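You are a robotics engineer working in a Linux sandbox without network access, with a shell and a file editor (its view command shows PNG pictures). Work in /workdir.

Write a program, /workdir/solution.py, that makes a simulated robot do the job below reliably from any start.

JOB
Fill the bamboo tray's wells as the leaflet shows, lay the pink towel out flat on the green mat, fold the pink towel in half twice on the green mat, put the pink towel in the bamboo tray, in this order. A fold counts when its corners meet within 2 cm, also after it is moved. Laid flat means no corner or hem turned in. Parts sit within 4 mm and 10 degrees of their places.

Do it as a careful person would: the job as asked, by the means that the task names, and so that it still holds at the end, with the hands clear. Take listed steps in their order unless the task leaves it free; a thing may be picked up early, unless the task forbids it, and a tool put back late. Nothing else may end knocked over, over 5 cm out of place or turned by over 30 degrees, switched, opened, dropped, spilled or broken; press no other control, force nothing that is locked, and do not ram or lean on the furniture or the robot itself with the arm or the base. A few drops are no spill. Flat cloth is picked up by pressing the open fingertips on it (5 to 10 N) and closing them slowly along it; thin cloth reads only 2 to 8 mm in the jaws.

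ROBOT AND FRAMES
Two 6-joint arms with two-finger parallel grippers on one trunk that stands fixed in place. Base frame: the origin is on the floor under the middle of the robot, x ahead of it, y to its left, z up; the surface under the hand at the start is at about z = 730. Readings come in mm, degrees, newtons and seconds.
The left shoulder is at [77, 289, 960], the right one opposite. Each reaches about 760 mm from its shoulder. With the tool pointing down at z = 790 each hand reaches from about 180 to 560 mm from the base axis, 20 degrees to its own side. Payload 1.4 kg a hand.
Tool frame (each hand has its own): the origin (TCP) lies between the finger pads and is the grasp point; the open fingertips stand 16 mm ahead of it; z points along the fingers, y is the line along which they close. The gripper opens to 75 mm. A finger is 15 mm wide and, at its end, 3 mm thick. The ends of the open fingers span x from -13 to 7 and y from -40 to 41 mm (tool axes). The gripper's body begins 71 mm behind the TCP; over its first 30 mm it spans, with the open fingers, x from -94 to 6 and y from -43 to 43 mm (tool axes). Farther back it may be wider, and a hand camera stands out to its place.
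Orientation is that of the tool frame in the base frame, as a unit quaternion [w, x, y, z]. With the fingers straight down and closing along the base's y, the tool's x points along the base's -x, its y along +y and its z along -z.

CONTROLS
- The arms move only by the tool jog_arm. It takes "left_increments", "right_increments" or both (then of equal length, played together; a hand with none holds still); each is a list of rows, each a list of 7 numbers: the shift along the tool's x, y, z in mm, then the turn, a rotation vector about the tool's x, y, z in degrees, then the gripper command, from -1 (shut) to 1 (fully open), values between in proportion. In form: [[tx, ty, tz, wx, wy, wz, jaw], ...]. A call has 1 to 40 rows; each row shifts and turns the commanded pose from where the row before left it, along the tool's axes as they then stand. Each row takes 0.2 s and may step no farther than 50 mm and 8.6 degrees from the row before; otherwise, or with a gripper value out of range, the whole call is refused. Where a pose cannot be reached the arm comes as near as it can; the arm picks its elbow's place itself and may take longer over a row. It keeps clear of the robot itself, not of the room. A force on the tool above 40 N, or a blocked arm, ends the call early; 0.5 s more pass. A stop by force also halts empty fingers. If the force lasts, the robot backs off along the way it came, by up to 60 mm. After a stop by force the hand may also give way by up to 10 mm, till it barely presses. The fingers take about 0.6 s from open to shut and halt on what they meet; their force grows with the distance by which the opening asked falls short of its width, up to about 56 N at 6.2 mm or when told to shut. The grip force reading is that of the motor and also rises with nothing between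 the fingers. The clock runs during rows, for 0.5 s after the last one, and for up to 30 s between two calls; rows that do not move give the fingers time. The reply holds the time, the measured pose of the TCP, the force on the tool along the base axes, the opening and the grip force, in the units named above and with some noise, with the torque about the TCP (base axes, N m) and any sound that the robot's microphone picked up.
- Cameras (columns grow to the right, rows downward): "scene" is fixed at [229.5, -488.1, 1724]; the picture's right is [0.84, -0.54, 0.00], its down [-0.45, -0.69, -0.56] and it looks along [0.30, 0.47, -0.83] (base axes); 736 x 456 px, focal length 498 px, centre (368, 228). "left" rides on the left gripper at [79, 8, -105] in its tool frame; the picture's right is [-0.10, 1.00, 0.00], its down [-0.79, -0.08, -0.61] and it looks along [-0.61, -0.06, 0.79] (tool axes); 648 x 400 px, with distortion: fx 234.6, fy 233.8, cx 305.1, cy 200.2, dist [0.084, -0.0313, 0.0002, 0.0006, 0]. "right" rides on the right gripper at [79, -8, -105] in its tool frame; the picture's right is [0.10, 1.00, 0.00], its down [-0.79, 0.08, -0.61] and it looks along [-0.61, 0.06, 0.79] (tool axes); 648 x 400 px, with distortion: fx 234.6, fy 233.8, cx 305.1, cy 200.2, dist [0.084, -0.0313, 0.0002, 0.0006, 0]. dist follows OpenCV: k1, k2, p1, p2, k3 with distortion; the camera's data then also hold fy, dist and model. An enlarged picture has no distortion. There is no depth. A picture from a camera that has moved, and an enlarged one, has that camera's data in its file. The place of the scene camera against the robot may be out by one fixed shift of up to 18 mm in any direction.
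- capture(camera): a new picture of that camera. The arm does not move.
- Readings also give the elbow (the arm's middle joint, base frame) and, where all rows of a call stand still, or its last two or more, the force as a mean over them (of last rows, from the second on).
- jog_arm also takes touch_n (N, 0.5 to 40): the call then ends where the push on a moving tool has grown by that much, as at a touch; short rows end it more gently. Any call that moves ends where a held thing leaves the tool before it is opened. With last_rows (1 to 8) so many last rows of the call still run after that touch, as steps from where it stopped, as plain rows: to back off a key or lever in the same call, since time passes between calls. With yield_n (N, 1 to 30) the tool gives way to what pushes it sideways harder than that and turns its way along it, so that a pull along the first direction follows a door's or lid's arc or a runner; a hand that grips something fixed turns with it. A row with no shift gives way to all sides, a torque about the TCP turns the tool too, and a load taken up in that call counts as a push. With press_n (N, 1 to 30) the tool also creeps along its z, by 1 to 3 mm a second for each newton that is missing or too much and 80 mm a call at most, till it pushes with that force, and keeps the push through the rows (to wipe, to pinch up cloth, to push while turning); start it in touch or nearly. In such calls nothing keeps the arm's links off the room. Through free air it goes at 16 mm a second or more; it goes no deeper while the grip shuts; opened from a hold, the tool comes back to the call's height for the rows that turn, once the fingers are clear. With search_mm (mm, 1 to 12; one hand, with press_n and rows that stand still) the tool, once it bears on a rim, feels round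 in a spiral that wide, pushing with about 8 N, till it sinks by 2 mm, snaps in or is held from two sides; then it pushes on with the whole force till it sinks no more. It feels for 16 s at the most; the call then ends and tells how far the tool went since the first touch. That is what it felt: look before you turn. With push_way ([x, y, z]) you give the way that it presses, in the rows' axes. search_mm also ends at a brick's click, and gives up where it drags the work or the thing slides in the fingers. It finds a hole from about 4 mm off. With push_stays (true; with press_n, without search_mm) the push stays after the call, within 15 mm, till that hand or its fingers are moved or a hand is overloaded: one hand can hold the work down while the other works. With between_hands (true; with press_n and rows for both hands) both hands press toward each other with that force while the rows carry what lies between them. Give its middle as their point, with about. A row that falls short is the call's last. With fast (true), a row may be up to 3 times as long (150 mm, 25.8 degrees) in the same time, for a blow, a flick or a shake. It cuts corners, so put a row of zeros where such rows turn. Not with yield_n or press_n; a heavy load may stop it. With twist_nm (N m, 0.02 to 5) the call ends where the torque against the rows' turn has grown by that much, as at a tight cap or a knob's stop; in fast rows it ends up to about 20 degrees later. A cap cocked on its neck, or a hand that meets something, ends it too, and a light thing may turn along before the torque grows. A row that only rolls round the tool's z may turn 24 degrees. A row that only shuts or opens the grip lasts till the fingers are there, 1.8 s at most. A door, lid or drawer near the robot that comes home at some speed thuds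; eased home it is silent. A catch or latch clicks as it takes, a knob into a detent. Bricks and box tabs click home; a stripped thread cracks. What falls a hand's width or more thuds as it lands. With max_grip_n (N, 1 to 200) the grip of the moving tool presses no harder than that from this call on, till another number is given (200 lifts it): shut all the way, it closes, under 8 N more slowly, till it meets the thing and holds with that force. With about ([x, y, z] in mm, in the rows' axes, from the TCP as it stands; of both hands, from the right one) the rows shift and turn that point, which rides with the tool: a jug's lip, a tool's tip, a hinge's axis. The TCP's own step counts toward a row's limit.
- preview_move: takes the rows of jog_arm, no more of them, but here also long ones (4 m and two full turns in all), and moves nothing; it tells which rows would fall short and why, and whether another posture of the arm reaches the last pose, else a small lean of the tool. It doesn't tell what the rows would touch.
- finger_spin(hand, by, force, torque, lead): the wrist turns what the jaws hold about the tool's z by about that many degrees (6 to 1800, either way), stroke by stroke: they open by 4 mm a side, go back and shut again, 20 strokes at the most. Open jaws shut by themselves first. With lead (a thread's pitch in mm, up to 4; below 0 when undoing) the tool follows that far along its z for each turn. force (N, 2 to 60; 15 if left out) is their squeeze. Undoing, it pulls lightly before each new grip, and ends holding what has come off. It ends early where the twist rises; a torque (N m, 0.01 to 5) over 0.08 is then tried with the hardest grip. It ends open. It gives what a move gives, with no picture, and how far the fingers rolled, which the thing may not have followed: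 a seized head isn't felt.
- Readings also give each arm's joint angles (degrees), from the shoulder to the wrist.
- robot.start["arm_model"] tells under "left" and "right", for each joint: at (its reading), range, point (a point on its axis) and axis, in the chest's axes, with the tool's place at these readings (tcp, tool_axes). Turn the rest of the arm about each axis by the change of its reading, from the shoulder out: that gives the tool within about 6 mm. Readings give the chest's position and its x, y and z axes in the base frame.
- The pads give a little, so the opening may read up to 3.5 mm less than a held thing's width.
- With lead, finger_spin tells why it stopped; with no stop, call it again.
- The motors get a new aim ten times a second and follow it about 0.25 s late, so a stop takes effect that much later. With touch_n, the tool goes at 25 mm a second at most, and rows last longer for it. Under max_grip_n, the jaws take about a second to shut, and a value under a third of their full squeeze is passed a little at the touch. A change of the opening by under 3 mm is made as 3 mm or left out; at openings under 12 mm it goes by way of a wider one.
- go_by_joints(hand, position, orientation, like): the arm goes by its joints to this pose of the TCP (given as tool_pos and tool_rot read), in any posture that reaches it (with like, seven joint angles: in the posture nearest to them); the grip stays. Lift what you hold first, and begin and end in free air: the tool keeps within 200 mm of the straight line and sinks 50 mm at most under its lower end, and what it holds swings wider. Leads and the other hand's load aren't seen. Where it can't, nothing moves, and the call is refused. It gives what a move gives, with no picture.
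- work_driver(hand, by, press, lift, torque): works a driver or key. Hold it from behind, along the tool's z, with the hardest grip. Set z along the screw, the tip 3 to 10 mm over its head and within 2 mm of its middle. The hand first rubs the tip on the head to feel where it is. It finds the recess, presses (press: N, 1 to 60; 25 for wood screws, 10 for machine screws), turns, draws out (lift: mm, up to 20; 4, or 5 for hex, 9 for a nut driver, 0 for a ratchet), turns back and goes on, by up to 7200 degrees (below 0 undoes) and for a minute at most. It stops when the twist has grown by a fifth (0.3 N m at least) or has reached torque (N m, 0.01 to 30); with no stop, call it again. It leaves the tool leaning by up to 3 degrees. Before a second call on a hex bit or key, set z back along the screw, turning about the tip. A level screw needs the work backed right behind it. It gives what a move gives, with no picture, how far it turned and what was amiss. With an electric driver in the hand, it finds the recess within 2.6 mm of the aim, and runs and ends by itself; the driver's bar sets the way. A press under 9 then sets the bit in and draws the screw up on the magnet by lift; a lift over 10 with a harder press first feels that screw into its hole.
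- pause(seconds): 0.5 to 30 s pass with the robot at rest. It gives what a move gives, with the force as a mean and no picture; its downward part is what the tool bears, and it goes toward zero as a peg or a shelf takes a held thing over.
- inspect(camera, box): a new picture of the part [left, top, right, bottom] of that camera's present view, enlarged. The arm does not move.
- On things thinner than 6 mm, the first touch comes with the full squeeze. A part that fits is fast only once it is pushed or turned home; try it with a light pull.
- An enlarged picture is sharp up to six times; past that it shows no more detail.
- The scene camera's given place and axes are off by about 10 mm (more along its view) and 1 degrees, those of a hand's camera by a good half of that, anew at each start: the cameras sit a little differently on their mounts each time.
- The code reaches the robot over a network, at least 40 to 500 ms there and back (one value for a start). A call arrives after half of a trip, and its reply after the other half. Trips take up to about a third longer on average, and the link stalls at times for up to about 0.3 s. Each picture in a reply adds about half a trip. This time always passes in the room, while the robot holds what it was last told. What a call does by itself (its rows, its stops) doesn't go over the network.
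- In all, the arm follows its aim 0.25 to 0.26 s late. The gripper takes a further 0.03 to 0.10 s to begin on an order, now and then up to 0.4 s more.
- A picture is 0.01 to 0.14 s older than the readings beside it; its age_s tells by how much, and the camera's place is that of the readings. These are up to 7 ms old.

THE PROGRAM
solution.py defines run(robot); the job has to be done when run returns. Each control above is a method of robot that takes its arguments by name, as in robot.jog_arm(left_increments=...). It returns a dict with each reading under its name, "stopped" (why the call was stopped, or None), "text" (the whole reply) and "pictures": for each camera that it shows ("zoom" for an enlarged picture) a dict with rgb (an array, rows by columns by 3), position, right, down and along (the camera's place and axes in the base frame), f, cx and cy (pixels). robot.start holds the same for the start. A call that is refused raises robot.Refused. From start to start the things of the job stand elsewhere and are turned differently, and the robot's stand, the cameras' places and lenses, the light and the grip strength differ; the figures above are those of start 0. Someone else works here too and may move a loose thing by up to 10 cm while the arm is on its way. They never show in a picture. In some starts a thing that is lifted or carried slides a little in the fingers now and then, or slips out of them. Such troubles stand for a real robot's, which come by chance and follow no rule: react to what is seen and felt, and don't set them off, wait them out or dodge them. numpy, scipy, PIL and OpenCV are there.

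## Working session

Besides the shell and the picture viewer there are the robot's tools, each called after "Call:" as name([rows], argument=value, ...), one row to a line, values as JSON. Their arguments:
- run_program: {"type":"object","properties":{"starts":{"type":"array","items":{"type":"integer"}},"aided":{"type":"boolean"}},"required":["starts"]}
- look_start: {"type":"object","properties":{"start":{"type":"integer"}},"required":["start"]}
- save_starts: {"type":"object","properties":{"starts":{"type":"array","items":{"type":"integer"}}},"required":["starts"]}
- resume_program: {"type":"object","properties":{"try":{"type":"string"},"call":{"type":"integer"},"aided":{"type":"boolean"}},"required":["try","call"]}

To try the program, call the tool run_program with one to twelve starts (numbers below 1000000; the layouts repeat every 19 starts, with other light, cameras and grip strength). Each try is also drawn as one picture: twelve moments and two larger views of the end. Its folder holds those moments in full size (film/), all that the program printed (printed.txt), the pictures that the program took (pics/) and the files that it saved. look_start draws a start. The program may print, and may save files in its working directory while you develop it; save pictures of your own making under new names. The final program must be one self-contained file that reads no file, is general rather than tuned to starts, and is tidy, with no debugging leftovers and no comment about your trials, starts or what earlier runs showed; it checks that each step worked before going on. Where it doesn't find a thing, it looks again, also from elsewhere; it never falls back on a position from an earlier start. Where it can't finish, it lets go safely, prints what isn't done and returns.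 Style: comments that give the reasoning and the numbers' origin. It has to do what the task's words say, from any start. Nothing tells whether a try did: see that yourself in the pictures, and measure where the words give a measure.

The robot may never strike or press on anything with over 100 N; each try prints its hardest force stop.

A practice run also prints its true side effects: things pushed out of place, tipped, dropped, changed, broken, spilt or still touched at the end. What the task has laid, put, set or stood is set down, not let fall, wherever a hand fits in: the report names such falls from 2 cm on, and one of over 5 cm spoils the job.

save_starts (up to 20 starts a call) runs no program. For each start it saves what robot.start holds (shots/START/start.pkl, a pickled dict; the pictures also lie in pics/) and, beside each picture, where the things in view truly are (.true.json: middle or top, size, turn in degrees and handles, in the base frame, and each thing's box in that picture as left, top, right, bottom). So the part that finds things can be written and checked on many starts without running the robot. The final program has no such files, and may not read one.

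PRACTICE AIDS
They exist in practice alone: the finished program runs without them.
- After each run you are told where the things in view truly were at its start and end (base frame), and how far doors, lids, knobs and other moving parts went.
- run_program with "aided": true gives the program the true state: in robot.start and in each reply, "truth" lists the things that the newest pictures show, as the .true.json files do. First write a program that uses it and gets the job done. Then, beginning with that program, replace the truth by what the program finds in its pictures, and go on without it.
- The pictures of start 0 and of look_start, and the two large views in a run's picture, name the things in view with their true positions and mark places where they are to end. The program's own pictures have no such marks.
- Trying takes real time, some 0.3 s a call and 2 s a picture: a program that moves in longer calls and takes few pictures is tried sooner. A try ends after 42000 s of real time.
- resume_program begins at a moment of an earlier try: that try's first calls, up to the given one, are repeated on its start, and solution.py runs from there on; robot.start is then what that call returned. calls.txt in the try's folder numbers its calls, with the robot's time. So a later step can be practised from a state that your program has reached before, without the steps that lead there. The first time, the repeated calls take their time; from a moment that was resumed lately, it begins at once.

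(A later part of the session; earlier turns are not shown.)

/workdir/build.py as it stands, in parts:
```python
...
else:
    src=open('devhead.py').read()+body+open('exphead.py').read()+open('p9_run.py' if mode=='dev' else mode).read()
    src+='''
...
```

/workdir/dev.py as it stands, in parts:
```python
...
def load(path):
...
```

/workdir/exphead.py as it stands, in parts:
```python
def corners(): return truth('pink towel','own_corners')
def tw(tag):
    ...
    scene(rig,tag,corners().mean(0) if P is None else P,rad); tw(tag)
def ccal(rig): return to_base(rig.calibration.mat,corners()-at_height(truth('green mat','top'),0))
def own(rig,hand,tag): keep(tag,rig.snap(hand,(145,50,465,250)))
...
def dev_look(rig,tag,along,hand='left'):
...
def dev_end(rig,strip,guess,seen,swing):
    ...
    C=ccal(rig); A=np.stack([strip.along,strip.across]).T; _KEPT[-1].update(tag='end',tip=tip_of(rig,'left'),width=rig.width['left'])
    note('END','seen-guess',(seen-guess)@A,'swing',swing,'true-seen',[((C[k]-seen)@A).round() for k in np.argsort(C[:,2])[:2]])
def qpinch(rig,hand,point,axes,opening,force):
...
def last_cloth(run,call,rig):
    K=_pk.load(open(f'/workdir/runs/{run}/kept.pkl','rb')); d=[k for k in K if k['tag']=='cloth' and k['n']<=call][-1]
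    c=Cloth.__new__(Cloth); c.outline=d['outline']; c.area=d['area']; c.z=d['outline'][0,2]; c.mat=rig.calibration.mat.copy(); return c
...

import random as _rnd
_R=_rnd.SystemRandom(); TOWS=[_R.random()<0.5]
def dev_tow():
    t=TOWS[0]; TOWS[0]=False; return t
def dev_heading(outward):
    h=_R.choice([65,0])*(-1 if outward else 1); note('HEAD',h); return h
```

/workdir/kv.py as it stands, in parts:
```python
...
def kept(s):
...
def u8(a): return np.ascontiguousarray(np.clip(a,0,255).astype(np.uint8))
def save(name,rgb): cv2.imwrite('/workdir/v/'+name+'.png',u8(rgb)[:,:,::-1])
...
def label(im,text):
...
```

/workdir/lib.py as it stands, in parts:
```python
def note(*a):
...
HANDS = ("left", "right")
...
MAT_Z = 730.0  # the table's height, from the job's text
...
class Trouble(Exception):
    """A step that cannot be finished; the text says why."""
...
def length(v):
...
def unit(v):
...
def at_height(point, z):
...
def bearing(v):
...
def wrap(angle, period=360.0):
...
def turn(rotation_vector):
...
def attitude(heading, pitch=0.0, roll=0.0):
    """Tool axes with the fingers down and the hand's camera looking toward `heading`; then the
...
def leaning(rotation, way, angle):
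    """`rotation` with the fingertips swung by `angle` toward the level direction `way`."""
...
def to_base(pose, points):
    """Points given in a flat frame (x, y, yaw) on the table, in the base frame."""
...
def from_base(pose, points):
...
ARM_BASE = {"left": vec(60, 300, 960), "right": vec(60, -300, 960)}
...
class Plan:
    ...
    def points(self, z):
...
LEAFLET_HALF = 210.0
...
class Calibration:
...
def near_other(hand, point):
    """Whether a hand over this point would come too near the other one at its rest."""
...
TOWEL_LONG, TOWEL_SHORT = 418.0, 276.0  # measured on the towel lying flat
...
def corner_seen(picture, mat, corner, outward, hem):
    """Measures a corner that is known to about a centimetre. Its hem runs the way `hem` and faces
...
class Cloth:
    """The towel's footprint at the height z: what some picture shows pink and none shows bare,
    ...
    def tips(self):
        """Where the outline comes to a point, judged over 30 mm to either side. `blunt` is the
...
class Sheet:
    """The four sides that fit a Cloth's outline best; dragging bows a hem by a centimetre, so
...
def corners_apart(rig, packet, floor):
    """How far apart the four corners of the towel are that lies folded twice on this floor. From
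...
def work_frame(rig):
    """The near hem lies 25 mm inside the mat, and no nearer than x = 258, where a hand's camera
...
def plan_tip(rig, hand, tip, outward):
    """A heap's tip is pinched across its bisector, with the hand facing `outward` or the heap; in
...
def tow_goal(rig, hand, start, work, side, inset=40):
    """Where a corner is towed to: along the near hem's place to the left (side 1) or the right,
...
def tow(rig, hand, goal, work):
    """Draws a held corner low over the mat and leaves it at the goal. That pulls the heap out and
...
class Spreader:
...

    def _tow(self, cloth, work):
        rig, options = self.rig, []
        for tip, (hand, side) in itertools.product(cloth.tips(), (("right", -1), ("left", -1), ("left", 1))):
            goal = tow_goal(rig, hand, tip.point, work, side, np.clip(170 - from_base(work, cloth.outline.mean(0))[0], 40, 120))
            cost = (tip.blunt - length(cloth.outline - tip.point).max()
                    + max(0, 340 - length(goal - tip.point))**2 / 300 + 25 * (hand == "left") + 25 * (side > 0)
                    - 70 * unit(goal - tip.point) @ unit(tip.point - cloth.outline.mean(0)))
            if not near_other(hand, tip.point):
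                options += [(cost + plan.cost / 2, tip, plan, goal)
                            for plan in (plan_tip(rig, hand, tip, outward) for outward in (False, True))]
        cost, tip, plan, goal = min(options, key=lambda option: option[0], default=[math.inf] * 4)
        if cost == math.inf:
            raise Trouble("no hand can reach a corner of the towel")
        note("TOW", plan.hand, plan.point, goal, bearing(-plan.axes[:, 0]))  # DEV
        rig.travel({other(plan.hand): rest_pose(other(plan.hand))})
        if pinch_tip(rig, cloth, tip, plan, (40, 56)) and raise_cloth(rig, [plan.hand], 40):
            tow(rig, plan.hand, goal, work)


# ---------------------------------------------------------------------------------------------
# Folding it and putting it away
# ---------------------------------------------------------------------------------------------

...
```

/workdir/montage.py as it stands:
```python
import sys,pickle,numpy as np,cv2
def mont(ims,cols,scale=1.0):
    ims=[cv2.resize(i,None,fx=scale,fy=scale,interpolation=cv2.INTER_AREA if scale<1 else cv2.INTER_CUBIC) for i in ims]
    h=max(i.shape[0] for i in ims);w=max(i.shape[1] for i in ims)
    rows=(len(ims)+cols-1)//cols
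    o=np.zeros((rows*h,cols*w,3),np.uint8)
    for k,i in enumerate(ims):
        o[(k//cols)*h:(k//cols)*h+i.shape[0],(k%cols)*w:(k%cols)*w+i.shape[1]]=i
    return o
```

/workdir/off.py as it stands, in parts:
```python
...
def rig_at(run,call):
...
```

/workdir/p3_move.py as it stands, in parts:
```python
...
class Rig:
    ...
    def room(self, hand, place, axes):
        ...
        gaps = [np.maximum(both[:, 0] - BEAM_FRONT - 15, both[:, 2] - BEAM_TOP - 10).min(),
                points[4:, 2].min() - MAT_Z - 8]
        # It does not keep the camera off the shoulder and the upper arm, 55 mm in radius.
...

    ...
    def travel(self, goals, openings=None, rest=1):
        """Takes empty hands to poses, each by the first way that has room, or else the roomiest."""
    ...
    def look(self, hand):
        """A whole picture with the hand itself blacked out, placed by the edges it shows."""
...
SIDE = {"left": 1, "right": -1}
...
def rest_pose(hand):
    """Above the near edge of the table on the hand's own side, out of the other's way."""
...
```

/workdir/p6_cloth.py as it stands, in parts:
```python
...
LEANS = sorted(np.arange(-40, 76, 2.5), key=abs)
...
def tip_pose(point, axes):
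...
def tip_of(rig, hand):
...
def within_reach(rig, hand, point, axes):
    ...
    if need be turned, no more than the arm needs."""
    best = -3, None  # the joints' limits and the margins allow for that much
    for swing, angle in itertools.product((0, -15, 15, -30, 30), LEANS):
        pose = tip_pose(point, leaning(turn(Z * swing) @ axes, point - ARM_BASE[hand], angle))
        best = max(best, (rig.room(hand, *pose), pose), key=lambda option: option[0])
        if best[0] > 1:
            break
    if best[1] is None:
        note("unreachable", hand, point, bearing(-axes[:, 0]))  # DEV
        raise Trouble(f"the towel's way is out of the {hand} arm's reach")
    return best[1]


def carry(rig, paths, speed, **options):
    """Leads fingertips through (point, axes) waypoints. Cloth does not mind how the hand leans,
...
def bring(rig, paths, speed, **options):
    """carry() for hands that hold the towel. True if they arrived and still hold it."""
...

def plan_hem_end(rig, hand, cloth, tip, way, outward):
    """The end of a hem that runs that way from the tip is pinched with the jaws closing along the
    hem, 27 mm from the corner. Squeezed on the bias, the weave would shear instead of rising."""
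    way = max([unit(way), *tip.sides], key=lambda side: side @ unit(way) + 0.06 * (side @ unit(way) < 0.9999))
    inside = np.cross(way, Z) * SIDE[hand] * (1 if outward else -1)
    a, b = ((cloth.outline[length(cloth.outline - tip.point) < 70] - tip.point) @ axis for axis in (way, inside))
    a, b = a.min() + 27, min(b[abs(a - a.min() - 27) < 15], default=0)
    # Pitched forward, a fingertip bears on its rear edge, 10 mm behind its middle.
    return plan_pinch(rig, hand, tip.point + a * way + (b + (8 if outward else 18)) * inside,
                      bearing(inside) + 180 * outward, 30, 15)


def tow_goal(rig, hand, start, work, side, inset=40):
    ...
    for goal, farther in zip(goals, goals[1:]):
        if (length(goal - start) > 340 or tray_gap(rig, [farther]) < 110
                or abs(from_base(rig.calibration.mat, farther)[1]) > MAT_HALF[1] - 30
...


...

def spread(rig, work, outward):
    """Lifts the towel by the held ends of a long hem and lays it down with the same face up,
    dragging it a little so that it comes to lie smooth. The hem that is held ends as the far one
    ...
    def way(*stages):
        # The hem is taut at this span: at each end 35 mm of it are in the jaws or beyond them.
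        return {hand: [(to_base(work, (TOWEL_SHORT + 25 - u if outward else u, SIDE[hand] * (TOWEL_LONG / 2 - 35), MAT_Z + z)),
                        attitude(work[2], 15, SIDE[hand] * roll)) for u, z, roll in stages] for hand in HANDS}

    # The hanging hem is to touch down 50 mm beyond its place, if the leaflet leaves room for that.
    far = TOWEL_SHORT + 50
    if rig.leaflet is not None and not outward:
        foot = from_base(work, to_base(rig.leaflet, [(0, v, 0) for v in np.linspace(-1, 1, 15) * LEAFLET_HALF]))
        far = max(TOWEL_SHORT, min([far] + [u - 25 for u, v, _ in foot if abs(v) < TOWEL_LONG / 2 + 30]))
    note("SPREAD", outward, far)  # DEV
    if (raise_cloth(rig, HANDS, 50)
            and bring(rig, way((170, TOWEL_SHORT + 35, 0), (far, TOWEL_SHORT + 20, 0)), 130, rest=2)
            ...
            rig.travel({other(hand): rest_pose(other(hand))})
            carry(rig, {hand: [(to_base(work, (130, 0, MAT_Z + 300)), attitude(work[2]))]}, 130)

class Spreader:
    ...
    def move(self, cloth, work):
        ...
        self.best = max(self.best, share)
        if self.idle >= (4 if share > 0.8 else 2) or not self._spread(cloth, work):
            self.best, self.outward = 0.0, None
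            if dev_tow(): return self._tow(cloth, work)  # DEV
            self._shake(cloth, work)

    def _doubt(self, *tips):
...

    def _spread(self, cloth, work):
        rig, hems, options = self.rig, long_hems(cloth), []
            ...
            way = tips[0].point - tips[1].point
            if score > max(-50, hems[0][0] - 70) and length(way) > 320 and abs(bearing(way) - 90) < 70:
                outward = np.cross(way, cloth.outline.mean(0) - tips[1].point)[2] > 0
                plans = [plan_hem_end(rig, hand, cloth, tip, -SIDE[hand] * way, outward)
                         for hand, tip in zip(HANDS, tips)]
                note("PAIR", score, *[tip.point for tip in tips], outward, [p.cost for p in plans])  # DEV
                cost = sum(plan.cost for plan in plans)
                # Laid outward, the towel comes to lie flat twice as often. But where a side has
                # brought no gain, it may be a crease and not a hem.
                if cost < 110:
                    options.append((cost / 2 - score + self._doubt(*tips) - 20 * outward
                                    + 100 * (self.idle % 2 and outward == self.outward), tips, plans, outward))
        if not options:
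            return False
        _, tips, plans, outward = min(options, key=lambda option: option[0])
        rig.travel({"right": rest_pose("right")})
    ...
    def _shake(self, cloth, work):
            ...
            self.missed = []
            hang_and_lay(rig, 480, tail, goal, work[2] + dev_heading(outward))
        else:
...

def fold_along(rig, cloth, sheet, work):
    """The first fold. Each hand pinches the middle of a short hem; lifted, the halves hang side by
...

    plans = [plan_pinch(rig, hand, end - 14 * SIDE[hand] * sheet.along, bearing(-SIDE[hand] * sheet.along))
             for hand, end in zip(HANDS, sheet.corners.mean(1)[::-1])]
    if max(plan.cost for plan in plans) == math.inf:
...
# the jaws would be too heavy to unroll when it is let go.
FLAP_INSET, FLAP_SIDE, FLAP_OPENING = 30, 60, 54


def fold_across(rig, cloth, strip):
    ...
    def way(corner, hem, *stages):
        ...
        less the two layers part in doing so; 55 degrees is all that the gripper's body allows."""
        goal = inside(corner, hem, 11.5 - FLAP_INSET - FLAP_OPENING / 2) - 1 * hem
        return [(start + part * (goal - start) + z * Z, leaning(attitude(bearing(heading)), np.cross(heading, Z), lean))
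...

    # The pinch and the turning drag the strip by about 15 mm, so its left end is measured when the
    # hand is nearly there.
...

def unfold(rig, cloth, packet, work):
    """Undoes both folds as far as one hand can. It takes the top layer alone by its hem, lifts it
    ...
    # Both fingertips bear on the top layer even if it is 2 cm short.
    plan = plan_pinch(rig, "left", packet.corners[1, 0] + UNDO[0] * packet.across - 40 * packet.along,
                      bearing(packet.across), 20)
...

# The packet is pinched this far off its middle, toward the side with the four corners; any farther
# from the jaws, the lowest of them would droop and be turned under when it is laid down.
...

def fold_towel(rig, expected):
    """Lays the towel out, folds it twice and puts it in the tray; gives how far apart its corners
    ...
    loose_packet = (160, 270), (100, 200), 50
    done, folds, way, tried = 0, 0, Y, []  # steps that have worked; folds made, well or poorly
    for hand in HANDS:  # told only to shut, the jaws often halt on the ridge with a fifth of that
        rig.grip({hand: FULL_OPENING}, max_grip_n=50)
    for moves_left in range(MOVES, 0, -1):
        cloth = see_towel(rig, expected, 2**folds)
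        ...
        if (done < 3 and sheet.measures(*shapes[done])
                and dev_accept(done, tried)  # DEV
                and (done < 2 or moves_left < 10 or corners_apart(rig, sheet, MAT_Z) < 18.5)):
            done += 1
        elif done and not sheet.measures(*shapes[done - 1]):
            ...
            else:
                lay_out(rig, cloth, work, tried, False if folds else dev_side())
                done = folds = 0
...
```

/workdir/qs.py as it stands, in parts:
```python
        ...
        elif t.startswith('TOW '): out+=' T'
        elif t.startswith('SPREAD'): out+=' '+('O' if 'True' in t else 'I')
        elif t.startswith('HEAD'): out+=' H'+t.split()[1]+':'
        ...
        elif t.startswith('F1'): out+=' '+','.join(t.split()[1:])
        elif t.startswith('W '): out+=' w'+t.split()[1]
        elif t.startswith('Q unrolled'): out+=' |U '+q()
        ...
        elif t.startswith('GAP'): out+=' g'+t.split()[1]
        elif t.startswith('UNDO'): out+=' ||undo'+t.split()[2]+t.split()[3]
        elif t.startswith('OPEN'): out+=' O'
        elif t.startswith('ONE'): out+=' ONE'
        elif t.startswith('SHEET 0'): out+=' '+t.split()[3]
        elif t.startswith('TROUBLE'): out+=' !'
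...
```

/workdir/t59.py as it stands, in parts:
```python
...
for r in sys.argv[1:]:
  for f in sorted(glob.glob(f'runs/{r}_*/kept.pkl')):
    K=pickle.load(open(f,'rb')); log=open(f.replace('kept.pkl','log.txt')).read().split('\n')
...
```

```bash
cd /workdir && cp p6_cloth.py p6_103.txt
python - <<'E'
import re
s=open('p6_cloth.py').read()
def rep(a,b,n=1):
    global s
    assert s.count(a)==n,(a,s.count(a))
    s=s.replace(a,b)
rep('''    best = -3, None  # the joints' limits and the margins allow for that much
    for swing, angle in itertools.product((0, -15, 15, -30, 30), LEANS):
        pose = tip_pose(point, leaning(turn(Z * swing) @ axes, point - ARM_BASE[hand], angle))
        best = max(best, (rig.room(hand, *pose), pose), key=lambda option: option[0])
        if best[0] > 1:
            break
    if best[1] is None:
        note("unreachable", hand, point, bearing(-axes[:, 0]))  # DEV
        raise Trouble(f"the towel's way is out of the {hand} arm's reach")
    return best[1]
''','''    tight = []
    for swing, angle in itertools.product((0, -15, 15, -30, 30), LEANS):
        pose = tip_pose(point, leaning(turn(Z * swing) @ axes, point - ARM_BASE[hand], angle))
        room = rig.room(hand, *pose)
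        if room > 1:
            return pose
        if room > -3:  # the joints' limits and the margins allow for that much
            tight.append((room - (abs(angle) + abs(swing)) / 25, pose))
    if not tight:
        note("unreachable", hand, point, bearing(-axes[:, 0]))  # DEV
        raise Trouble(f"the towel's way is out of the {hand} arm's reach")
    return max(tight, key=lambda option: option[0])[1]
''')
rep('''def plan_hem_end(rig, hand, cloth, tip, way, outward):
    """The end of a hem that runs that way from the tip is pinched with the jaws closing along the
    hem, 27 mm from the corner. Squeezed on the bias, the weave would shear instead of rising."""
    way = max([unit(way), *tip.sides], key=lambda side: side @ unit(way) + 0.06 * (side @ unit(way) < 0.9999))
    inside = np.cross(way, Z) * SIDE[hand] * (1 if outward else -1)
    a, b = ((cloth.outline[length(cloth.outline - tip.point) < 70] - tip.point) @ axis for axis in (way, inside))
    a, b = a.min() + 27, min(b[abs(a - a.min() - 27) < 15], default=0)
    # Pitched forward, a fingertip bears on its rear edge, 10 mm behind its middle.
    return plan_pinch(rig, hand, tip.point + a * way + (b + (8 if outward else 18)) * inside,
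                      bearing(inside) + 180 * outward, 30, 15)
''','''def plan_hem_end(rig, hand, cloth, tip, way, outward, insets):
    """The end of a hem that runs that way from the tip is pinched with the jaws closing along the
    hem; squeezed on the bias, the weave would shear instead of rising. Gives the pinch and which of
    the `insets` from the corner it has: the first, unless the tray or the leaflet is in the way."""
    way = max([unit(way), *tip.sides], key=lambda side: side @ unit(way) + 0.06 * (side @ unit(way) < 0.9999))
    inside, options = np.cross(way, Z) * SIDE[hand] * (1 if outward else -1), []
    for inset in insets:
        near = cloth.outline[length(cloth.outline - tip.point) < inset + 43] - tip.point
        a = (near @ way).min() + inset
        b = min((near @ inside)[abs(near @ way - a) < 15], default=0)
        # Pitched forward, a fingertip bears on its rear edge, 10 mm behind its middle.
        plan = plan_pinch(rig, hand, tip.point + a * way + (b + (8 if outward else 18)) * inside,
                          bearing(inside) + 180 * outward, 30, 15)
        options.append((plan._replace(cost=plan.cost + inset - insets[0]), inset))
    return min(options, key=lambda option: option[0].cost)
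''')
rep("tray_gap(rig, [farther]) < 110","tray_gap(rig, [farther]) < 70")
rep('''def spread(rig, work, outward):''','''def spread(rig, work, outward, insets):''')
rep('''        # The hem is taut at this span: at each end 35 mm of it are in the jaws or beyond them.
        return {hand: [(to_base(work, (TOWEL_SHORT + 25 - u if outward else u, SIDE[hand] * (TOWEL_LONG / 2 - 35), MAT_Z + z)),
                        attitude(work[2], 15, SIDE[hand] * roll)) for u, z, roll in stages] for hand in HANDS}

    # The hanging hem is to touch down 50 mm beyond its place, if the leaflet leaves room for that.
    far = TOWEL_SHORT + 50
    if rig.leaflet is not None and not outward:
        foot = from_base(work, to_base(rig.leaflet, [(0, v, 0) for v in np.linspace(-1, 1, 15) * LEAFLET_HALF]))
        far = max(TOWEL_SHORT, min([far] + [u - 25 for u, v, _ in foot if abs(v) < TOWEL_LONG / 2 + 30]))
    note("SPREAD", outward, far)  # DEV
''','''        # The hem is taut at this span: besides the inset, each pair of jaws takes up 8 mm of it.
        return {hand: [(to_base(work, (min(TOWEL_SHORT + 25, limit) - u if outward else u,
                                       SIDE[hand] * (TOWEL_LONG / 2 - 8 - inset), MAT_Z + z)),
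                        attitude(work[2], 15, SIDE[hand] * roll)) for u, z, roll in stages]
                for hand, inset in zip(HANDS, insets)}

    # The hanging hem is to touch down 50 mm beyond its place, but 20 mm short of the leaflet.
    limit = TOWEL_SHORT + 50
    if rig.leaflet is not None:
        foot = from_base(work, to_base(rig.leaflet, [(0, v, 0) for v in np.linspace(-1, 1, 29) * LEAFLET_HALF]))
        limit = min([limit] + [u - 20 for u, v, _ in foot if abs(v) < TOWEL_LONG / 2 + 10])
    far = TOWEL_SHORT + 50 if outward else max(TOWEL_SHORT, limit)
    note("SPREAD", outward, limit, insets)  # DEV
''')
rep('''        if self.idle >= (4 if share > 0.8 else 2) or not self._spread(cloth, work):
            self.best, self.outward = 0.0, None
            if dev_tow(): return self._tow(cloth, work)  # DEV
            self._shake(cloth, work)
''','''        if self.idle >= (5 if share > 0.8 else 2) or not self._spread(cloth, work, share > 0.8):
            self.best, self.outward = 0.0, None
            (self._tow if share < 0.34 else self._shake)(cloth, work)
''')
rep('''    def _spread(self, cloth, work):''','''    def _spread(self, cloth, work, nearly_flat):''')
rep("score > max(-50, hems[0][0] - 70)","score > max(-65, hems[0][0] - 70)")
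rep('''                plans = [plan_hem_end(rig, hand, cloth, tip, -SIDE[hand] * way, outward)
                         for hand, tip in zip(HANDS, tips)]
                note("PAIR", score, *[tip.point for tip in tips], outward, [p.cost for p in plans])  # DEV
''','''                # An edge that has just been held in vain had a doubled corner in the jaws, unless it
                # is a crease. Some way from such a corner the layers have parted.
                again = outward == self.outward and not nearly_flat
                plans, insets = zip(*[plan_hem_end(rig, hand, cloth, tip, -SIDE[hand] * way, outward,
                                                   (27, 50, 75, 100)[3 * (again and tip.square < 0.5):])
                                      for hand, tip in zip(HANDS, tips)])
                note("PAIR", score, *[tip.point for tip in tips], outward, [p.cost for p in plans], insets)  # DEV
''')
rep('''                if cost < 110:
                    options.append((cost / 2 - score + self._doubt(*tips) - 20 * outward
                                    + 100 * (self.idle % 2 and outward == self.outward), tips, plans, outward))''','''                if cost < 140:
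                    options.append((cost / 2 - score + self._doubt(*tips) - 20 * outward
                                    + 100 * (self.idle % 2 and outward == self.outward), tips, plans, outward, insets))''')
rep("_, tips, plans, outward = min(options","_, tips, plans, outward, insets = min(options")
rep("        spread(rig, work, outward)\n","        spread(rig, work, outward, insets)\n")
rep("work[2] + dev_heading(outward))","work[2])")
rep('''def fold_along(rig, cloth, sheet, work):''','''# In the second fold the outer layer goes the longer way round, and ends 14 mm short of the inner
# one. So that the two pairs of corners share that, the first fold sets its top layer about 5 mm to
# the left: the jaws close askew by this many degrees, and so join the halves that far apart.
SKEW = 6


def fold_along(rig, cloth, sheet, work):''')
rep("bearing(-SIDE[hand] * sheet.along))\n","bearing(-SIDE[hand] * sheet.along) + SKEW)\n")
rep("FLAP_OPENING / 2) - 1 * hem","FLAP_OPENING / 2) - 4 * hem")
a=s.index("    # The pinch and the turning drag the strip by about 15 mm")
b=s.index("def unfold(")
s=s[:a]+'''    # The pinch drags the strip by 10 to 16 mm, so its left end is measured again on the way, while
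    # the crease still rolls. Once the flap lies on the strip, a pull on it moves the whole packet.
    expected = strip.corners[1, 0] + start - plan.point - 15 * strip.along
    over = way(expected, hems[1], (0.2, 88, 16), (0.45, 110, 38), (0.72, 86, 55))
    back = [(start + 12 * strip.along + 35 * Z, axes), (start - 5 * strip.along + 15 * Z, axes)]
    # Two layers read 6 mm or more in the jaws, and one 4 mm; then the end is put back.
    if bring(rig, {"left": back[:1]}, 70) and rig.width["left"] > 5:
        if not bring(rig, {"left": over}, 100, rest=2):
            return True
        corner, hem = corner_seen(rig.look("left"), mat, expected, strip.along, hems[1])
        dev_end(rig, strip, expected, corner, wrap(bearing(hem) - bearing(hems[1])))  # DEV
        # So it is if the strip has come 20 mm or more. The ridge then runs right across it, and in
        # unrolling would part the flap's corners by over 2 cm.
        if rig.width["left"] > 5 and (expected - corner) @ strip.along < DRAG_LIMIT:
            down = way(corner, hem, (0.9, 52, 55), (0.99, 36, 55), (1, 23, 55))
            if bring(rig, {"left": down[:2]}, 100, rest=1) and bring(rig, {"left": down[2:]}, 40, rest=1):
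                note("W", rig.width["left"], tip_of(rig, "left") - down[2][0])  # DEV
                let_go(rig, ["left"])
                dev_look(rig, "unrolled", strip.along)  # DEV
            return True
        back = over[-2::-1] + back
    note("BACK", rig.width["left"])  # DEV
    carry(rig, {"left": back}, 90)
    return True


'''+s[b:]
rep("FLAP_INSET, FLAP_SIDE, FLAP_OPENING = 30, 60, 54\n","FLAP_INSET, FLAP_SIDE, FLAP_OPENING = 30, 60, 54\nDRAG_LIMIT = 3\n")
a=s.index("    plan = plan_pinch(rig, \"left\", packet.corners[1, 0] + UNDO[0]")
b=s.index("# The packet is pinched this far off its middle")
s=s[:a]+'''    plan = plan_pinch(rig, "left", packet.corners[1, 0] + 70 * packet.across - 40 * packet.along,
                      bearing(packet.across), 20)
    if plan.cost == math.inf:
        return False
    rig.travel({"right": rest_pose("right")})
    for opening in (30, 35, 28, 42):
        if pinch(rig, cloth, plan, opening, 7, 200) and rig.width["left"] < 5.5:
            break
        release(rig)
    else:
        return False

    def way(*stages):
        return {"left": [(to_base(work, (90, v, MAT_Z + z)), attitude(work[2])) for v, z in stages]}

    # The towel hangs 370 mm from the jaws; its hem grazes the mat at first, and so trails.
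    note("UNDO w", rig.width["left"], "")  # DEV
    if (raise_cloth(rig, ["left"], 35)
            and bring(rig, way((100, 130), (20, 200), (-70, 290), (-190, 400)), 130, rest=3)
            and bring(rig, way((-190, 370), (-90, 315), (50, 150), (140, 50), (175, 17)), 130, rest=1)):
        let_go(rig, ["left"])
    return True


'''+s[b:]
rep("done, folds, way, tried = 0, 0, Y, []  # steps that have worked; folds made, well or poorly","done, folds, way = 0, 0, Y  # steps that have worked; folds made, well or poorly\n    spreader = Spreader(rig)")
rep("range(MOVES, 0, -1)","range(MOST_MOVES, 0, -1)")
rep('''                and dev_accept(done, tried)  # DEV
                and (done < 2 or moves_left < 10 or corners_apart(rig, sheet, MAT_Z) < 18.5)):
            done += 1''','''                and dev_accept(rig, done, sheet, moves_left)  # DEV
                and (done < 2 or moves_left < 10 or corners_apart(rig, sheet, MAT_Z) < 17.5)):
            done, spreader = done + 1, Spreader(rig)''')
rep("lay_out(rig, cloth, work, tried, False if folds else dev_side())","spreader.move(cloth, work)")
rep("def fold_towel(rig, expected):","MOST_MOVES = 60\n\n\ndef fold_towel(rig, expected):")
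open('p6_cloth.py','w').write(s)

s=open('p3_move.py').read()
rep('''                points[4:, 2].min() - MAT_Z - 8]''','''                points[4:12, 2].min() - MAT_Z - 8, points[12:, 2].min() - MAT_Z - 25]''')
open('p3_move.py','w').write(s)
E
grep -h " END " runs/09[45]_*/log.txt runs/102_*/log.txt | awk '{print $3,$4,$5,$6,$7,$8}' | head -3
python - <<'E'
import re,glob
rows=[]
for f in sorted(glob.glob('/workdir/runs/095_*/log.txt')+glob.glob('/workdir/runs/102_*/log.txt')):
    L=[l.split(' ',2)[-1] for l in open(f).read().split('\n')]
    for i,l in enumerate(L):
        if l.startswith('END'):
            u=next((x for x in L[i:] if x.startswith('Q unrolled')),None)
            if u:
                q=[tuple(map(int,m)) for m in re.findall(r'\((-?\d+), (-?\d+), (-?\d+)\)',u)]
                sg=[float(x) for x in re.findall(r'-?\d+\.?\d*',l)[:2]]
                rows.append((sg[0],sg[1],max(x[0] for x in q)-min(x[0] for x in q),max(x[0] for x in q),int(u.split('max ')[1])))
print(' | '.join('%.0f,%.0f: %d %d m%d'%r for r in sorted(rows)))
E
```

```text
END guess [-12.7 -9.2] seen [-6.6
END guess [-13. -9.9] seen [-10.8
END guess [-8.7 -8.3] seen [-6.7
-8,-4: 26 26 m28 | -7,-4: 24 22 m32 | -6,-2: 28 24 m31 | -3,-3: 28 25 m28 | -3,2: 12 0 m13 | -2,3: 16 3 m16 | -1,4: 17 7 m17 | -1,0: 13 5 m16 | -0,-0: 27 22 m27 | 0,0: 17 2 m21 | 0,0: 24 19 m28 | 0,-2: 11 4 m13 | 2,-5: 13 2 m18 | 3,-1: 15 2 m15 | 3,9: 186 0 m188 | 4,1: 11 0 m17 | 4,-6: 15 6 m27 | 5,-4: 17 7 m18 | 5,-2: 17 6 m17 | 6,4: 14 4 m18 | 6,-3: 14 0 m21 | 7,2: 15 1 m27 | 8,-1: 10 0 m16 | 8,-0: 14 3 m15 | 9,-3: 13 6 m15 | 10,-4: 19 0 m20 | 10,-1: 25 0 m25 | 11,4: 17 0 m17
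```

```bash
cd /workdir && cat > t64.py <<'E'
import pickle,glob,sys,re,numpy as np
from lib import *
def tr(k,n,key):
    for t in k['truth']:
        if t['name']==n and key in t: return np.array(t[key],float)
rows=[]
for r in sys.argv[1:]:
  for f in sorted(glob.glob(f'runs/{r}_*/kept.pkl')):
    K=pickle.load(open(f,'rb')); log=open(f.replace('kept.pkl','log.txt')).read().split('\n')
    for i,k in enumerate(K):
        if k['tag']!='end': continue
        b=next(x for x in K[i::-1] if x['tag']=='cloth'); c=Cloth.__new__(Cloth); c.outline=b['outline']; sh=Sheet(c,Y)
        j=next(n for n,l in enumerate(log) if l.startswith(f"#{k['n']} ") and ' END ' in l)
        ts=[float(x) for x in re.findall(r'-?\d+\.?\d*',log[j].split('true-seen')[1])]
        C=to_base(k['state'][Calibration.MAT],tr(k,'pink towel','own_corners')-at_height(tr(k,'green mat','top'),0)); C=C[np.argsort(C[:,2])[:2]]
        seen=C[0]@sh.along-ts[0]; u=next((l for l in log[j:] if 'Q unrolled' in l),None)
        if u:
            q=[int(m[0]) for m in re.findall(r'\((-?\d+), (-?\d+), (-?\d+)\)',u)]
            rows.append((sh.corners[1,0]@sh.along-seen,(ts[0]+ts[2])/2,max(q),int(u.split('max ')[1])))
print(' | '.join('%.0f (%.0f): %d m%d'%r for r in sorted(rows)))
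E
python t64.py 095 102; python t64.py 101
```

```text
0 (-4): 25 m28 | 6 (-4): 0 m25 | 6 (-3): 1 m27 | 6 (-4): 0 m20 | 8 (-4): 3 m15 | 8 (-4): 6 m15 | 8 (-2): 0 m17 | 9 (-0): 4 m18 | 10 (-2): 0 m17 | 10 (-2): 0 m21 | 11 (-2): 6 m27 | 11 (0): 0 m16 | 11 (-3): 7 m18 | 12 (-4): 6 m17 | 13 (2): 2 m15 | 13 (-2): 5 m16 | 14 (0): 4 m13 | 15 (-0): 0 m188 | 16 (1): 2 m18 | 17 (4): 0 m13 | 17 (6): 2 m21 | 18 (-8): 19 m28 | 19 (-4): 22 m27 | 19 (2): 3 m16 | 20 (2): 7 m17 | 22 (-1): 22 m32 | 23 (-2): 24 m31 | 25 (-2): 26 m28
8 (-2): 1 m17 | 12 (-2): 10 m22 | 12 (-6): 10 m22 | 14 (0): 22 m24 | 14 (-4): 5 m20 | 15 (-2): 3 m16 | 15 (-2): 9 m19 | 16 (0): 26 m30 | 16 (-4): 10 m12 | 16 (-3): 9 m28 | 17 (-2): 9 m17 | 23 (2): 21 m23 | 23 (2): 1 m90 | 26 (-1): 18 m18
```

```bash
cd /workdir && python - <<'E'
s=open('p6_cloth.py').read()
s=s.replace("DRAG_LIMIT = 3\n","").replace("(expected - corner) @ strip.along < DRAG_LIMIT","(strip.corners[1, 0] - corner) @ strip.along < 17.5").replace("So it is if the strip has come 20 mm or more.","So it is if the strip has come farther than that.")
open('p6_cloth.py','w').write(s)
s=open('exphead.py').read()
s=s[:s.index("import random as _rnd")]+'''import random as _rnd
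_R=_rnd.SystemRandom(); FORCE=[0]
def dev_accept(rig,done,sheet,moves_left):
    if done==0: note('FLAT')
    if done<2: return True
    g=corners_apart(rig,sheet,MAT_Z); note('GAP',g)
    if FORCE[0]>0 and moves_left>MOST_MOVES-16: FORCE[0]-=1; return False
    return True
'''
s=s.replace("note('END','seen-guess',(seen-guess)@A,","note('END','drag',(strip.corners[1,0]-seen)@strip.along,'w',rig.width['left'],'seen-guess',(seen-guess)@A,")
open('exphead.py','w').write(s)
s=open('qs.py').read()
s=s.replace("elif t.startswith('UNDO'): out+=' ||undo'+t.split()[2]+t.split()[3]","elif t.startswith('UNDO'): out+=' ||undo'+t.split()[2]\n        elif t.startswith('BACK'): out+=' BACK'+t.split()[1]\n        elif t.startswith('SHAKE'): out+=' H'\n        elif t.startswith('END drag'): out+=' d%.0f'%float(t.split()[2])")
s=s.replace("elif t.startswith('SPREAD'): out+=' '+('O' if 'True' in t else 'I')","elif t.startswith('SPREAD'): out+=' '+('O' if 'True' in t else 'I')+('' if '(27, 27)' in t or '(' not in t else t[t.index('('):].replace(' ',''))")
s=s.replace("elif t.startswith('W '): out+=' w'+t.split()[1]","elif t.startswith('W '): pass")
open('qs.py','w').write(s)
E
python build.py dev; cat > t65.py <<'E'
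from off import *
import glob,pickle
D=[]
for f in sorted(sum((glob.glob(f'runs/{r}_*/kept.pkl') for r in ('093','094','095','101','102','103')),[])):
    K=pickle.load(open(f,'rb')); k=next((k for k in K if k['tag']=='cloth'),None)
    if k is None: continue
    run=f.split('/')[1]; rig=rig_at(run,k['n']); c=Cloth.__new__(Cloth); c.outline=k['outline']; c.area=k['area']; c.z=c.outline[0,2]; c.mat=k['state'][Calibration.MAT]
    T={(t['name'],key):np.array(t[key],float) for t in k['truth'] for key in('own_corners','top') if key in t}
    C=to_base(c.mat,T['pink towel','own_corners']-at_height(T['green mat','top'],0))
    D.append((run,rig,c,C))
pickle.dump(D,open('heaps.pkl','wb')); print(len(D))
E
python t65.py; cat > t66.py <<'E'
from lib import *
import pickle,sys
D=pickle.load(open('heaps.pkl','rb'))
for run,rig,c,C in D:
    work=work_frame(rig); opts=[]; mid=c.outline.mean(0)
    for tip,(hand,side) in itertools.product(c.tips(),(("right",-1),("left",-1),("left",1))):
        goal=tow_goal(rig,hand,tip.point,work,side,np.clip(170-from_base(work,mid)[0],40,120))
        terms=(tip.blunt,-length(c.outline-tip.point).max(),max(0,340-length(goal-tip.point))**2/300,25*(hand=='left')+25*(side>0),-70*unit(goal-tip.point)@unit(tip.point-mid))
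        if not near_other(hand,tip.point):
            pc=min(plan_tip(rig,hand,tip,o).cost for o in (0,1))/2
            d=length((C-tip.point)[:,:2]); opts.append((sum(terms)+pc,f'c{d.argmin()}' if d.min()<32 else '--',hand[0],side,int(length(goal-tip.point)),[int(t) for t in terms],pc))
    opts.sort(key=lambda o:o[0]); b=opts[0]; n=next((o for o in opts if (o[1]=='c2')!=(b[1]=='c2')),None)
    if b[1]!='c2' or n[0]-b[0]<25: print(run[1:].replace('start',''),int(run.split('start')[1])%19,*['%.0f %s %s %d %d %s %s |'%o for o in (b,n) if o])
E
python t66.py
```

```text
55
93_2 2 -199 c2 r -1 283 [111, -279, 10, 0, -44] 2.5 | -176 -- r -1 247 [147, -295, 28, 0, -56] 0.0 |
93_4 4 -117 c2 r -1 204 [129, -274, 61, 0, -51] 17.0 | -111 -- r -1 173 [142, -281, 92, 0, -64] 0.0 |
94_11 11 -149 -- r -1 224 [154, -290, 44, 0, -61] 5.0 | -113 c2 l -1 252 [170, -283, 25, 25, -50] 0.0 |
95_21 2 -173 -- r -1 253 [149, -292, 24, 0, -54] 0.0 | -169 c2 r -1 276 [146, -280, 13, 0, -47] 0.0 |
95_23 4 -102 -- r -1 166 [144, -280, 100, 0, -65] 0.0 | -90 c2 r -1 193 [153, -275, 71, 0, -53] 14.0 |
95_30 11 -168 -- r -1 223 [113, -272, 45, 0, -68] 14.0 | -152 c2 l -1 256 [125, -276, 23, 25, -48] 0.0 |
01_40 2 -196 c2 r -1 283 [112, -275, 10, 0, -45] 2.5 | -179 -- r -1 254 [143, -292, 24, 0, -54] 0.0 |
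01_49 11 -167 c2 l -1 256 [120, -286, 23, 25, -49] 0.0 | -155 -- r -1 223 [153, -296, 45, 0, -61] 5.0 |
02_55 17 -183 c2 r -1 301 [107, -270, 4, 0, -42] 17.0 | -159 -- r -1 263 [153, -272, 19, 0, -61] 2.5 |
03_11 11 -138 c2 l -1 253 [146, -285, 24, 25, -49] 0.0 | -135 -- r -1 221 [159, -281, 46, 0, -67] 8.0 |
03_17 17 -183 c2 r -1 303 [106, -269, 4, 0, -42] 17.0 | -159 -- r -1 264 [150, -265, 19, 0, -65] 2.5 |
03_2 2 -203 c2 r -1 285 [107, -279, 9, 0, -44] 2.5 | -181 -- r -1 252 [145, -296, 25, 0, -54] 0.0 |
03_4 4 -98 -- r -1 174 [152, -282, 90, 0, -61] 2.5 | -90 c2 r -1 198 [156, -275, 67, 0, -52] 14.0 |
03_8 8 -133 c2 l -1 307 [146, -280, 3, 25, -27] 0.0 | -130 -- l -1 343 [112, -274, 0, 25, 7] 0.0 |
```

```bash
cd /workdir && cat > t67.py <<'E'
from lib import *
import pickle,sys
D=pickle.load(open('heaps.pkl','rb')); F=[]
for run,rig,c,C in D:
    work=work_frame(rig); opts=[]; mid=c.outline.mean(0)
    for tip,(hand,side) in itertools.product(c.tips(),(("right",-1),("left",-1),("left",1))):
        goal=tow_goal(rig,hand,tip.point,work,side,np.clip(170-from_base(work,mid)[0],40,120))
        if near_other(hand,tip.point): continue
        pc=min(plan_tip(rig,hand,tip,o).cost for o in (0,1)); d=length((C-tip.point)[:,:2])
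        if pc<1e9: opts.append([d.argmin() if d.min()<32 else -1,tip.blunt,tip.angle,length(c.outline-tip.point).max(),length(tip.point-mid),length(goal-tip.point),hand=='left',side>0,unit(goal-tip.point)@unit(tip.point-mid),pc,tip.point[0]-mid[0]])
    F.append((run,np.array(opts,float)))
pickle.dump(F,open('tipf.pkl','wb'))
A=np.vstack([f for _,f in F]); np.set_printoptions(suppress=True,precision=1,linewidth=200)
for k in(-1,0,1,2,3):
    B=A[(A[:,0]==k)&(A[:,7]==0)]; 
    if len(B): print(k,len(B),B[:,1:].mean(0),B[:,1:].std(0))
def test(w):
    m=[]
    for r,f in F:
        c=w[0]*f[:,1]+w[1]*f[:,2]-w[2]*f[:,3]-w[3]*f[:,4]-w[4]*np.minimum(f[:,5],340)+w[5]*f[:,6]+w[6]*f[:,7]-w[7]*f[:,8]+w[8]*f[:,9]
        g=(f[:,0]==2)&(f[:,7]==0); m.append((c[~g].min()-c[g].min()) if g.any() else -99)
    return np.sort(m)
res=[]
for w in itertools.product((0,.5,1),(0,.5,1),(0,.5,1),(0,.5,1),(.3,.6,1),(10,),(25,),(40,70,100),(.25,)):
    m=test(w); res.append((np.minimum(m/(w[0]+w[1]+w[2]+w[3]+w[4]),8).mean(),w,m[:7]))
for r in sorted(res,key=lambda r:-r[0])[:8]: print(r)
E
python t67.py
```

```text
-1 208 [134.3 118.6 233.  108.9 325.2   0.9   0.   -0.2   4.  -36.6] [14.8 11.4 31.3 19.1 53.7  0.3  0.   0.7  8.8 71.7]
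0 49 [156.1 104.6 242.8 108.7 368.9   1.    0.   -1.   12.   63.2] [12.7  9.2 15.1  7.9 27.1  0.   0.   0.1 17.3 18.9]
2 87 [ 119.4   90.2  275.8  134.9  269.2    0.6    0.     0.6    5.6 -122.1] [20.2 18.   8.   6.2 34.6  0.5  0.   0.1 11.1  7.8]
3 44 [118.2  94.2 277.  141.  386.5   1.    0.   -0.9  18.2 136.8] [12.5 13.8 10.3  8.2 30.6  0.   0.   0.1 12.5  8.8]
(np.float64(6.662533741929104), (0.5, 0.5, 1, 0, 1, 10, 25, 100, 0.25), array([-19.4, -12.9, -12.5,  -2. ,   4.6,   5.3,   8. ]))
(np.float64(6.632481141539853), (0, 1, 0.5, 0, 1, 10, 25, 100, 0.25), array([-35.2, -11.4,  -2.3,  -2. ,   6. ,   6.6,   7.6]))
(np.float64(6.622053535402395), (0.5, 0.5, 0.5, 0, 1, 10, 25, 100, 0.25), array([-23.5, -12.1,  -8.7,  -7.4,   3. ,   4.1,   6.3]))
(np.float64(6.565316285786143), (0.5, 0, 1, 0, 1, 10, 25, 100, 0.25), array([-10.7,  -7.1,  -5.2,   0.4,   2.3,   2.9,   5. ]))
(np.float64(6.51677260849946), (0.5, 1, 0.5, 0, 1, 10, 25, 100, 0.25), array([-41.4, -16.1, -10.4,  -1.4,   4.5,   7.3,   9.5]))
(np.float64(6.504354946318763), (0, 0.5, 0.5, 0, 1, 10, 25, 100, 0.25), array([-16. ,  -5.7,  -0.5,  -0.2,   2.9,   3.4,   5.3]))
(np.float64(6.481984329685777), (0.5, 0.5, 0.5, 0, 0.6, 10, 25, 70, 0.25), array([-26.5, -15.9, -15.2,  -3.4,   1.3,   2.3,   4.3]))
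(np.float64(6.467932070330844), (0.5, 0.5, 0.5, 0.5, 1, 10, 25, 100, 0.25), array([-26.1, -16.7, -15.7,  -4.2,   1.4,   2. ,   3.4]))
```

```bash
cd /workdir && cat > t68.py <<'E'
import pickle,numpy as np,itertools
F=pickle.load(open('tipf.pkl','rb')); np.set_printoptions(suppress=True,precision=1,linewidth=200)
def test(w):
    m=[]
    for r,f in F:
        c=w[0]*f[:,1]+w[1]*f[:,2]-w[2]*f[:,3]-w[3]*f[:,4]+w[4]*f[:,10]
        g=(f[:,0]==2); m.append((c[~g].min()-c[g].min()) if g.any() else -99)
    return np.array(m)
res=[]
for w in itertools.product((0,.25,.5),(0,.25,.5),(0,.5,1),(0,1),(.15,.3,.5,.8)):
    if sum(w[:4])==0: continue
    m=test(w)/sum(w); res.append((np.minimum(m,5).mean(),w,np.sort(m)[:6],[F[i][0] for i in np.argsort(m)[:2]]))
for r in sorted(res,key=lambda r:-r[0])[:8]: print(*r)
E
python t68.py
```

```text
4.539438497402327 (0.25, 0.25, 0, 0, 0.8) [-2.8 -0.2  0.9  1.4  2.3  3.1] ['095_start21', '094_start11']
4.501356238442873 (0.25, 0, 0, 0, 0.5) [-3.3 -1.5 -0.7 -0.7  3.8  5.5] ['095_start21', '094_start11']
4.4947965166884165 (0.25, 0.25, 0, 0, 0.5) [-2.  -1.6 -1.3  0.2  2.2  4.7] ['094_start11', '095_start21']
4.48496391977791 (0.5, 0.25, 0, 0, 0.8) [-2.8 -1.8 -1.8 -0.2  3.3  5.7] ['094_start11', '095_start23']
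4.449985287598143 (0.25, 0.5, 0, 0, 0.8) [-1.8 -1.1 -1.1 -0.7  2.4  2.9] ['095_start21', '095_start23']
4.424990817167661 (0.25, 0, 0, 0, 0.8) [-4.2 -0.1  0.7  1.3  1.5  2.4] ['095_start21', '101_start40']
4.41018195728145 (0.5, 0.5, 0, 0, 0.8) [-2.9 -2.7 -2.3 -1.1  1.5  6.3] ['094_start11', '095_start30']
4.365711747224683 (0.5, 0, 0, 0, 0.8) [-2.9 -2.8 -2.5 -2.4  2.5  3.8] ['094_start11', '095_start21']
```

```bash
cd /workdir && python - <<'E'
s=open('p6_cloth.py').read()
a=s.index("    def _tow(self"); b=s.index("        cost, tip, plan, goal = min(options")
s=s[:a]+'''    def _tow(self, cloth, work):
        """A heap is pulled out by a sharp tip on the robot's side, which need not cross the rest.
        The tip should go a long way, and straight away from the heap."""
        rig, middle, options = self.rig, cloth.outline.mean(0), []
        inset = np.clip(170 - from_base(work, middle)[0], 40, 120)
        for tip, (hand, side) in itertools.product(cloth.tips(), (("right", -1), ("left", -1), ("left", 1))):
            goal = tow_goal(rig, hand, tip.point, work, side, inset)
            cost = (3 * (tip.blunt + tip.angle) + 10 * (tip.point[0] + self._doubt(tip))
                    + max(0, 340 - length(goal - tip.point))**2 / 300 + 25 * (hand == "left") + 25 * (side > 0)
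                    - 70 * unit(goal - tip.point) @ unit(tip.point - middle))
            if not near_other(hand, tip.point):
                options += [(cost + plan.cost / 2, tip, plan, goal)
                            for plan in (plan_tip(rig, hand, tip, outward) for outward in (False, True))]
'''+s[b:]
s=s.replace('''            tow(rig, plan.hand, goal, work)


# ------''','''            tow(rig, plan.hand, goal, work)
        else:
            self.missed.append(tip.point)


# ------''')
open('p6_cloth.py','w').write(s)
E
python build.py dev; cat > t66.py <<'E'
from lib import *
import lib,pickle,sys
D=pickle.load(open('heaps.pkl','rb')); out={}
class Stop(Exception): pass
for run,rig,c,C in D:
    def fake(rig,cloth,tip,plan,op): raise Stop(tip,plan)
    got=[]; lib.note=lambda *a:got.append(a); lib.pinch_tip=fake; rig.travel=lambda *a,**k:None
    try: Spreader(rig)._tow(c,work_frame(rig))
    except Stop as e:
        tip,plan=e.args; d=length((C-tip.point)[:,:2]); goal=got[-1][3]
        out.setdefault(int(run.split('start')[1])%19,[]).append(f"{'c%d'%d.argmin() if d.min()<32 else '--'}{plan.hand[0]}{int(goal[1]-tip.point[1])}")
for k in sorted(out): print(k,*out[k])
E
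python t66.py; ./lg 102_start42 'HELD|sight|top |seated|plan|follow|SPOTERR|stop' 170 | sed -n 12,75p
```

```text
0 c2r-251 c2r-253 c2r-253 c2r-252
1 c2l-300 c2l-296 c2l-302 c2l-298
2 c2r-256 --r-227 c2r-255 c2r-257
3 c2r-322
4 c2r-190 c2r-180 c2r-185
5 c2r-225 c2r-223 c2r-266
6 c2r-287 c2r-282 c2r-283
7 c2l-335 c2l-335 c2l-337 c2l-333
8 c2l-298 c2l-298 c2l-297 c2l-294
9 c2r-258 c2r-258 c2r-258
10 c2r-269 c2l-270 c2r-270 c2r-269
11 --r-212 c2l-248 c2l-247 c2l-244
12 c2r-260 c2r-263
13 c2r-242 c2r-245
14 c2l-271 c2l-271 c2l-270 c2l-270
15 c2r-321
16 c2l-261
17 c2r-295 c2r-294 c2r-296
18 c2l-270
#43 53s HELD pressed 0 w 15.8 [0.1 1.  1.8] F [-1.5, 0.0, 0.0]
#48 57s seated? [0.9 0.6 0. ] 0.8879912
#50 60s SPOTERR [([-2, -1], 1.0), ([-1, 0], 0.31), ([0, -1], 0.76), ([-5, -2], 0.66), ([2, 2], 0.59)]
#50 60s plan colour coat right -9.4 5.0 0
#52 63s sight colour coat [30.  0.  0.] 0.3 [15 64 75]
#52 63s SPOTERR [([29, 0], 0.35)]
#53 63s top [ 3.2 10.4 74. ] -219.4 0.30774227
#58 69s SPOTERR [([-2, -1], 1.0), ([-1, -2], 0.3), ([0, -1], 0.76), ([-5, -2], 0.65), ([2, 2], 0.59)]
#60 74s SPOTERR [([-2, -1], 1.0), ([-1, 0], 0.45), ([-2, -1], 0.77), ([-3, 0], 0.75), ([0, 0], 0.64)]
#60 74s plan colour coat right -9.4 5.0 0
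#62 80s sight colour coat [30.  0.  0.] 0.4 [14 62 69]
#62 80s SPOTERR [([30, -1], 0.36)]
#63 80s top [ 3.1  9.8 74. ] -219.4 0.3179062
#68 86s SPOTERR [([-2, -1], 1.0), ([-1, 0], 0.39), ([0, -1], 0.76), ([-5, -2], 0.63), ([2, 2], 0.59)]
#70 91s SPOTERR [([-2, -1], 1.0), ([-1, 0], 0.52), ([0, -1], 0.79), ([-3, -2], 0.74), ([2, 0], 0.64)]
#70 91s plan colour coat right -9.5 5.0 0
#72 97s sight colour coat [30.  0.  0.] 0.3 [14 62 70]
#72 97s SPOTERR [([30, 0], 0.35)]
#73 97s top [ 4.8 -3.3 74. ] -219.4 0.30837908
#78 103s SPOTERR [([-2, -1], 1.0), ([-1, -2], 0.32), ([0, -3], 0.77), ([-7, -1], 0.64), ([2, 2], 0.59)]
#80 108s SPOTERR [([-2, -1], 1.0), ([-1, 0], 0.47), ([0, -1], 0.77), ([-3, 1], 0.73), ([2, 0], 0.65)]
#80 108s plan colour coat right -9.5 5.0 0
#82 114s sight colour coat [30.  0.  0.] 0.4 [13 60 71]
#82 114s SPOTERR [([29, 0], 0.35)]
#83 114s top [ 4.  -1.6 74. ] -219.5 0.30800718
#88 119s SPOTERR [([-2, -1], 1.0), ([-1, 0], 0.33), ([0, -1], 0.76), ([-5, -1], 0.66), ([2, 2], 0.59)]
#90 125s SPOTERR [([-2, -1], 1.0), ([-1, 0], 0.51), ([0, -1], 0.77), ([-3, -2], 0.72), ([0, 0], 0.64)]
#90 125s plan colour coat right -9.5 5.0 0
#92 130s sight colour coat [30.  0.  0.] 0.4 [16 64 69]
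#92 130s SPOTERR [([30, 0], 0.35)]
#93 130s top [ 5.2 -9.  74. ] -219.5 0.3069941
```

```bash
cd /workdir && cat > t69.py <<'E'
from kv import *
from lib import *
K=kept('102_start42'); ims=[]
for i,p in enumerate(K):
    if p.n in (50,52,53,62):
        im=u8(p.rgb); print(p.tag,p.n,im.shape)
        if p.n==52: r=p
        ims.append(label(cv2.resize(im,(648,400)),f'{p.tag} {p.n}'))
print([(t['name'],t.get('centre')) for t in r.truth if 'bottle' in t['name'] or 'block' in t['name']],r.place)
save('a',mont(ims,2))
E
python t69.py
```

```text
look 50 (400, 648, 3)
look 52 (400, 648, 3)
close 53 (398, 648, 3)
look 62 (400, 648, 3)
[('base coat bottle', [516.0, -372.0, 775.0]), ('colour coat bottle', [422.0, -214.0, 772.0]), ('gloss coat bottle', [466.0, -145.0, 772.0]), ('nail oil bottle', [478.0, -279.0, 772.0]), ('sanding block', [368.0, -149.0, 772.0])] [ 336.4893044  -205.98335541  934.4581949 ]
```

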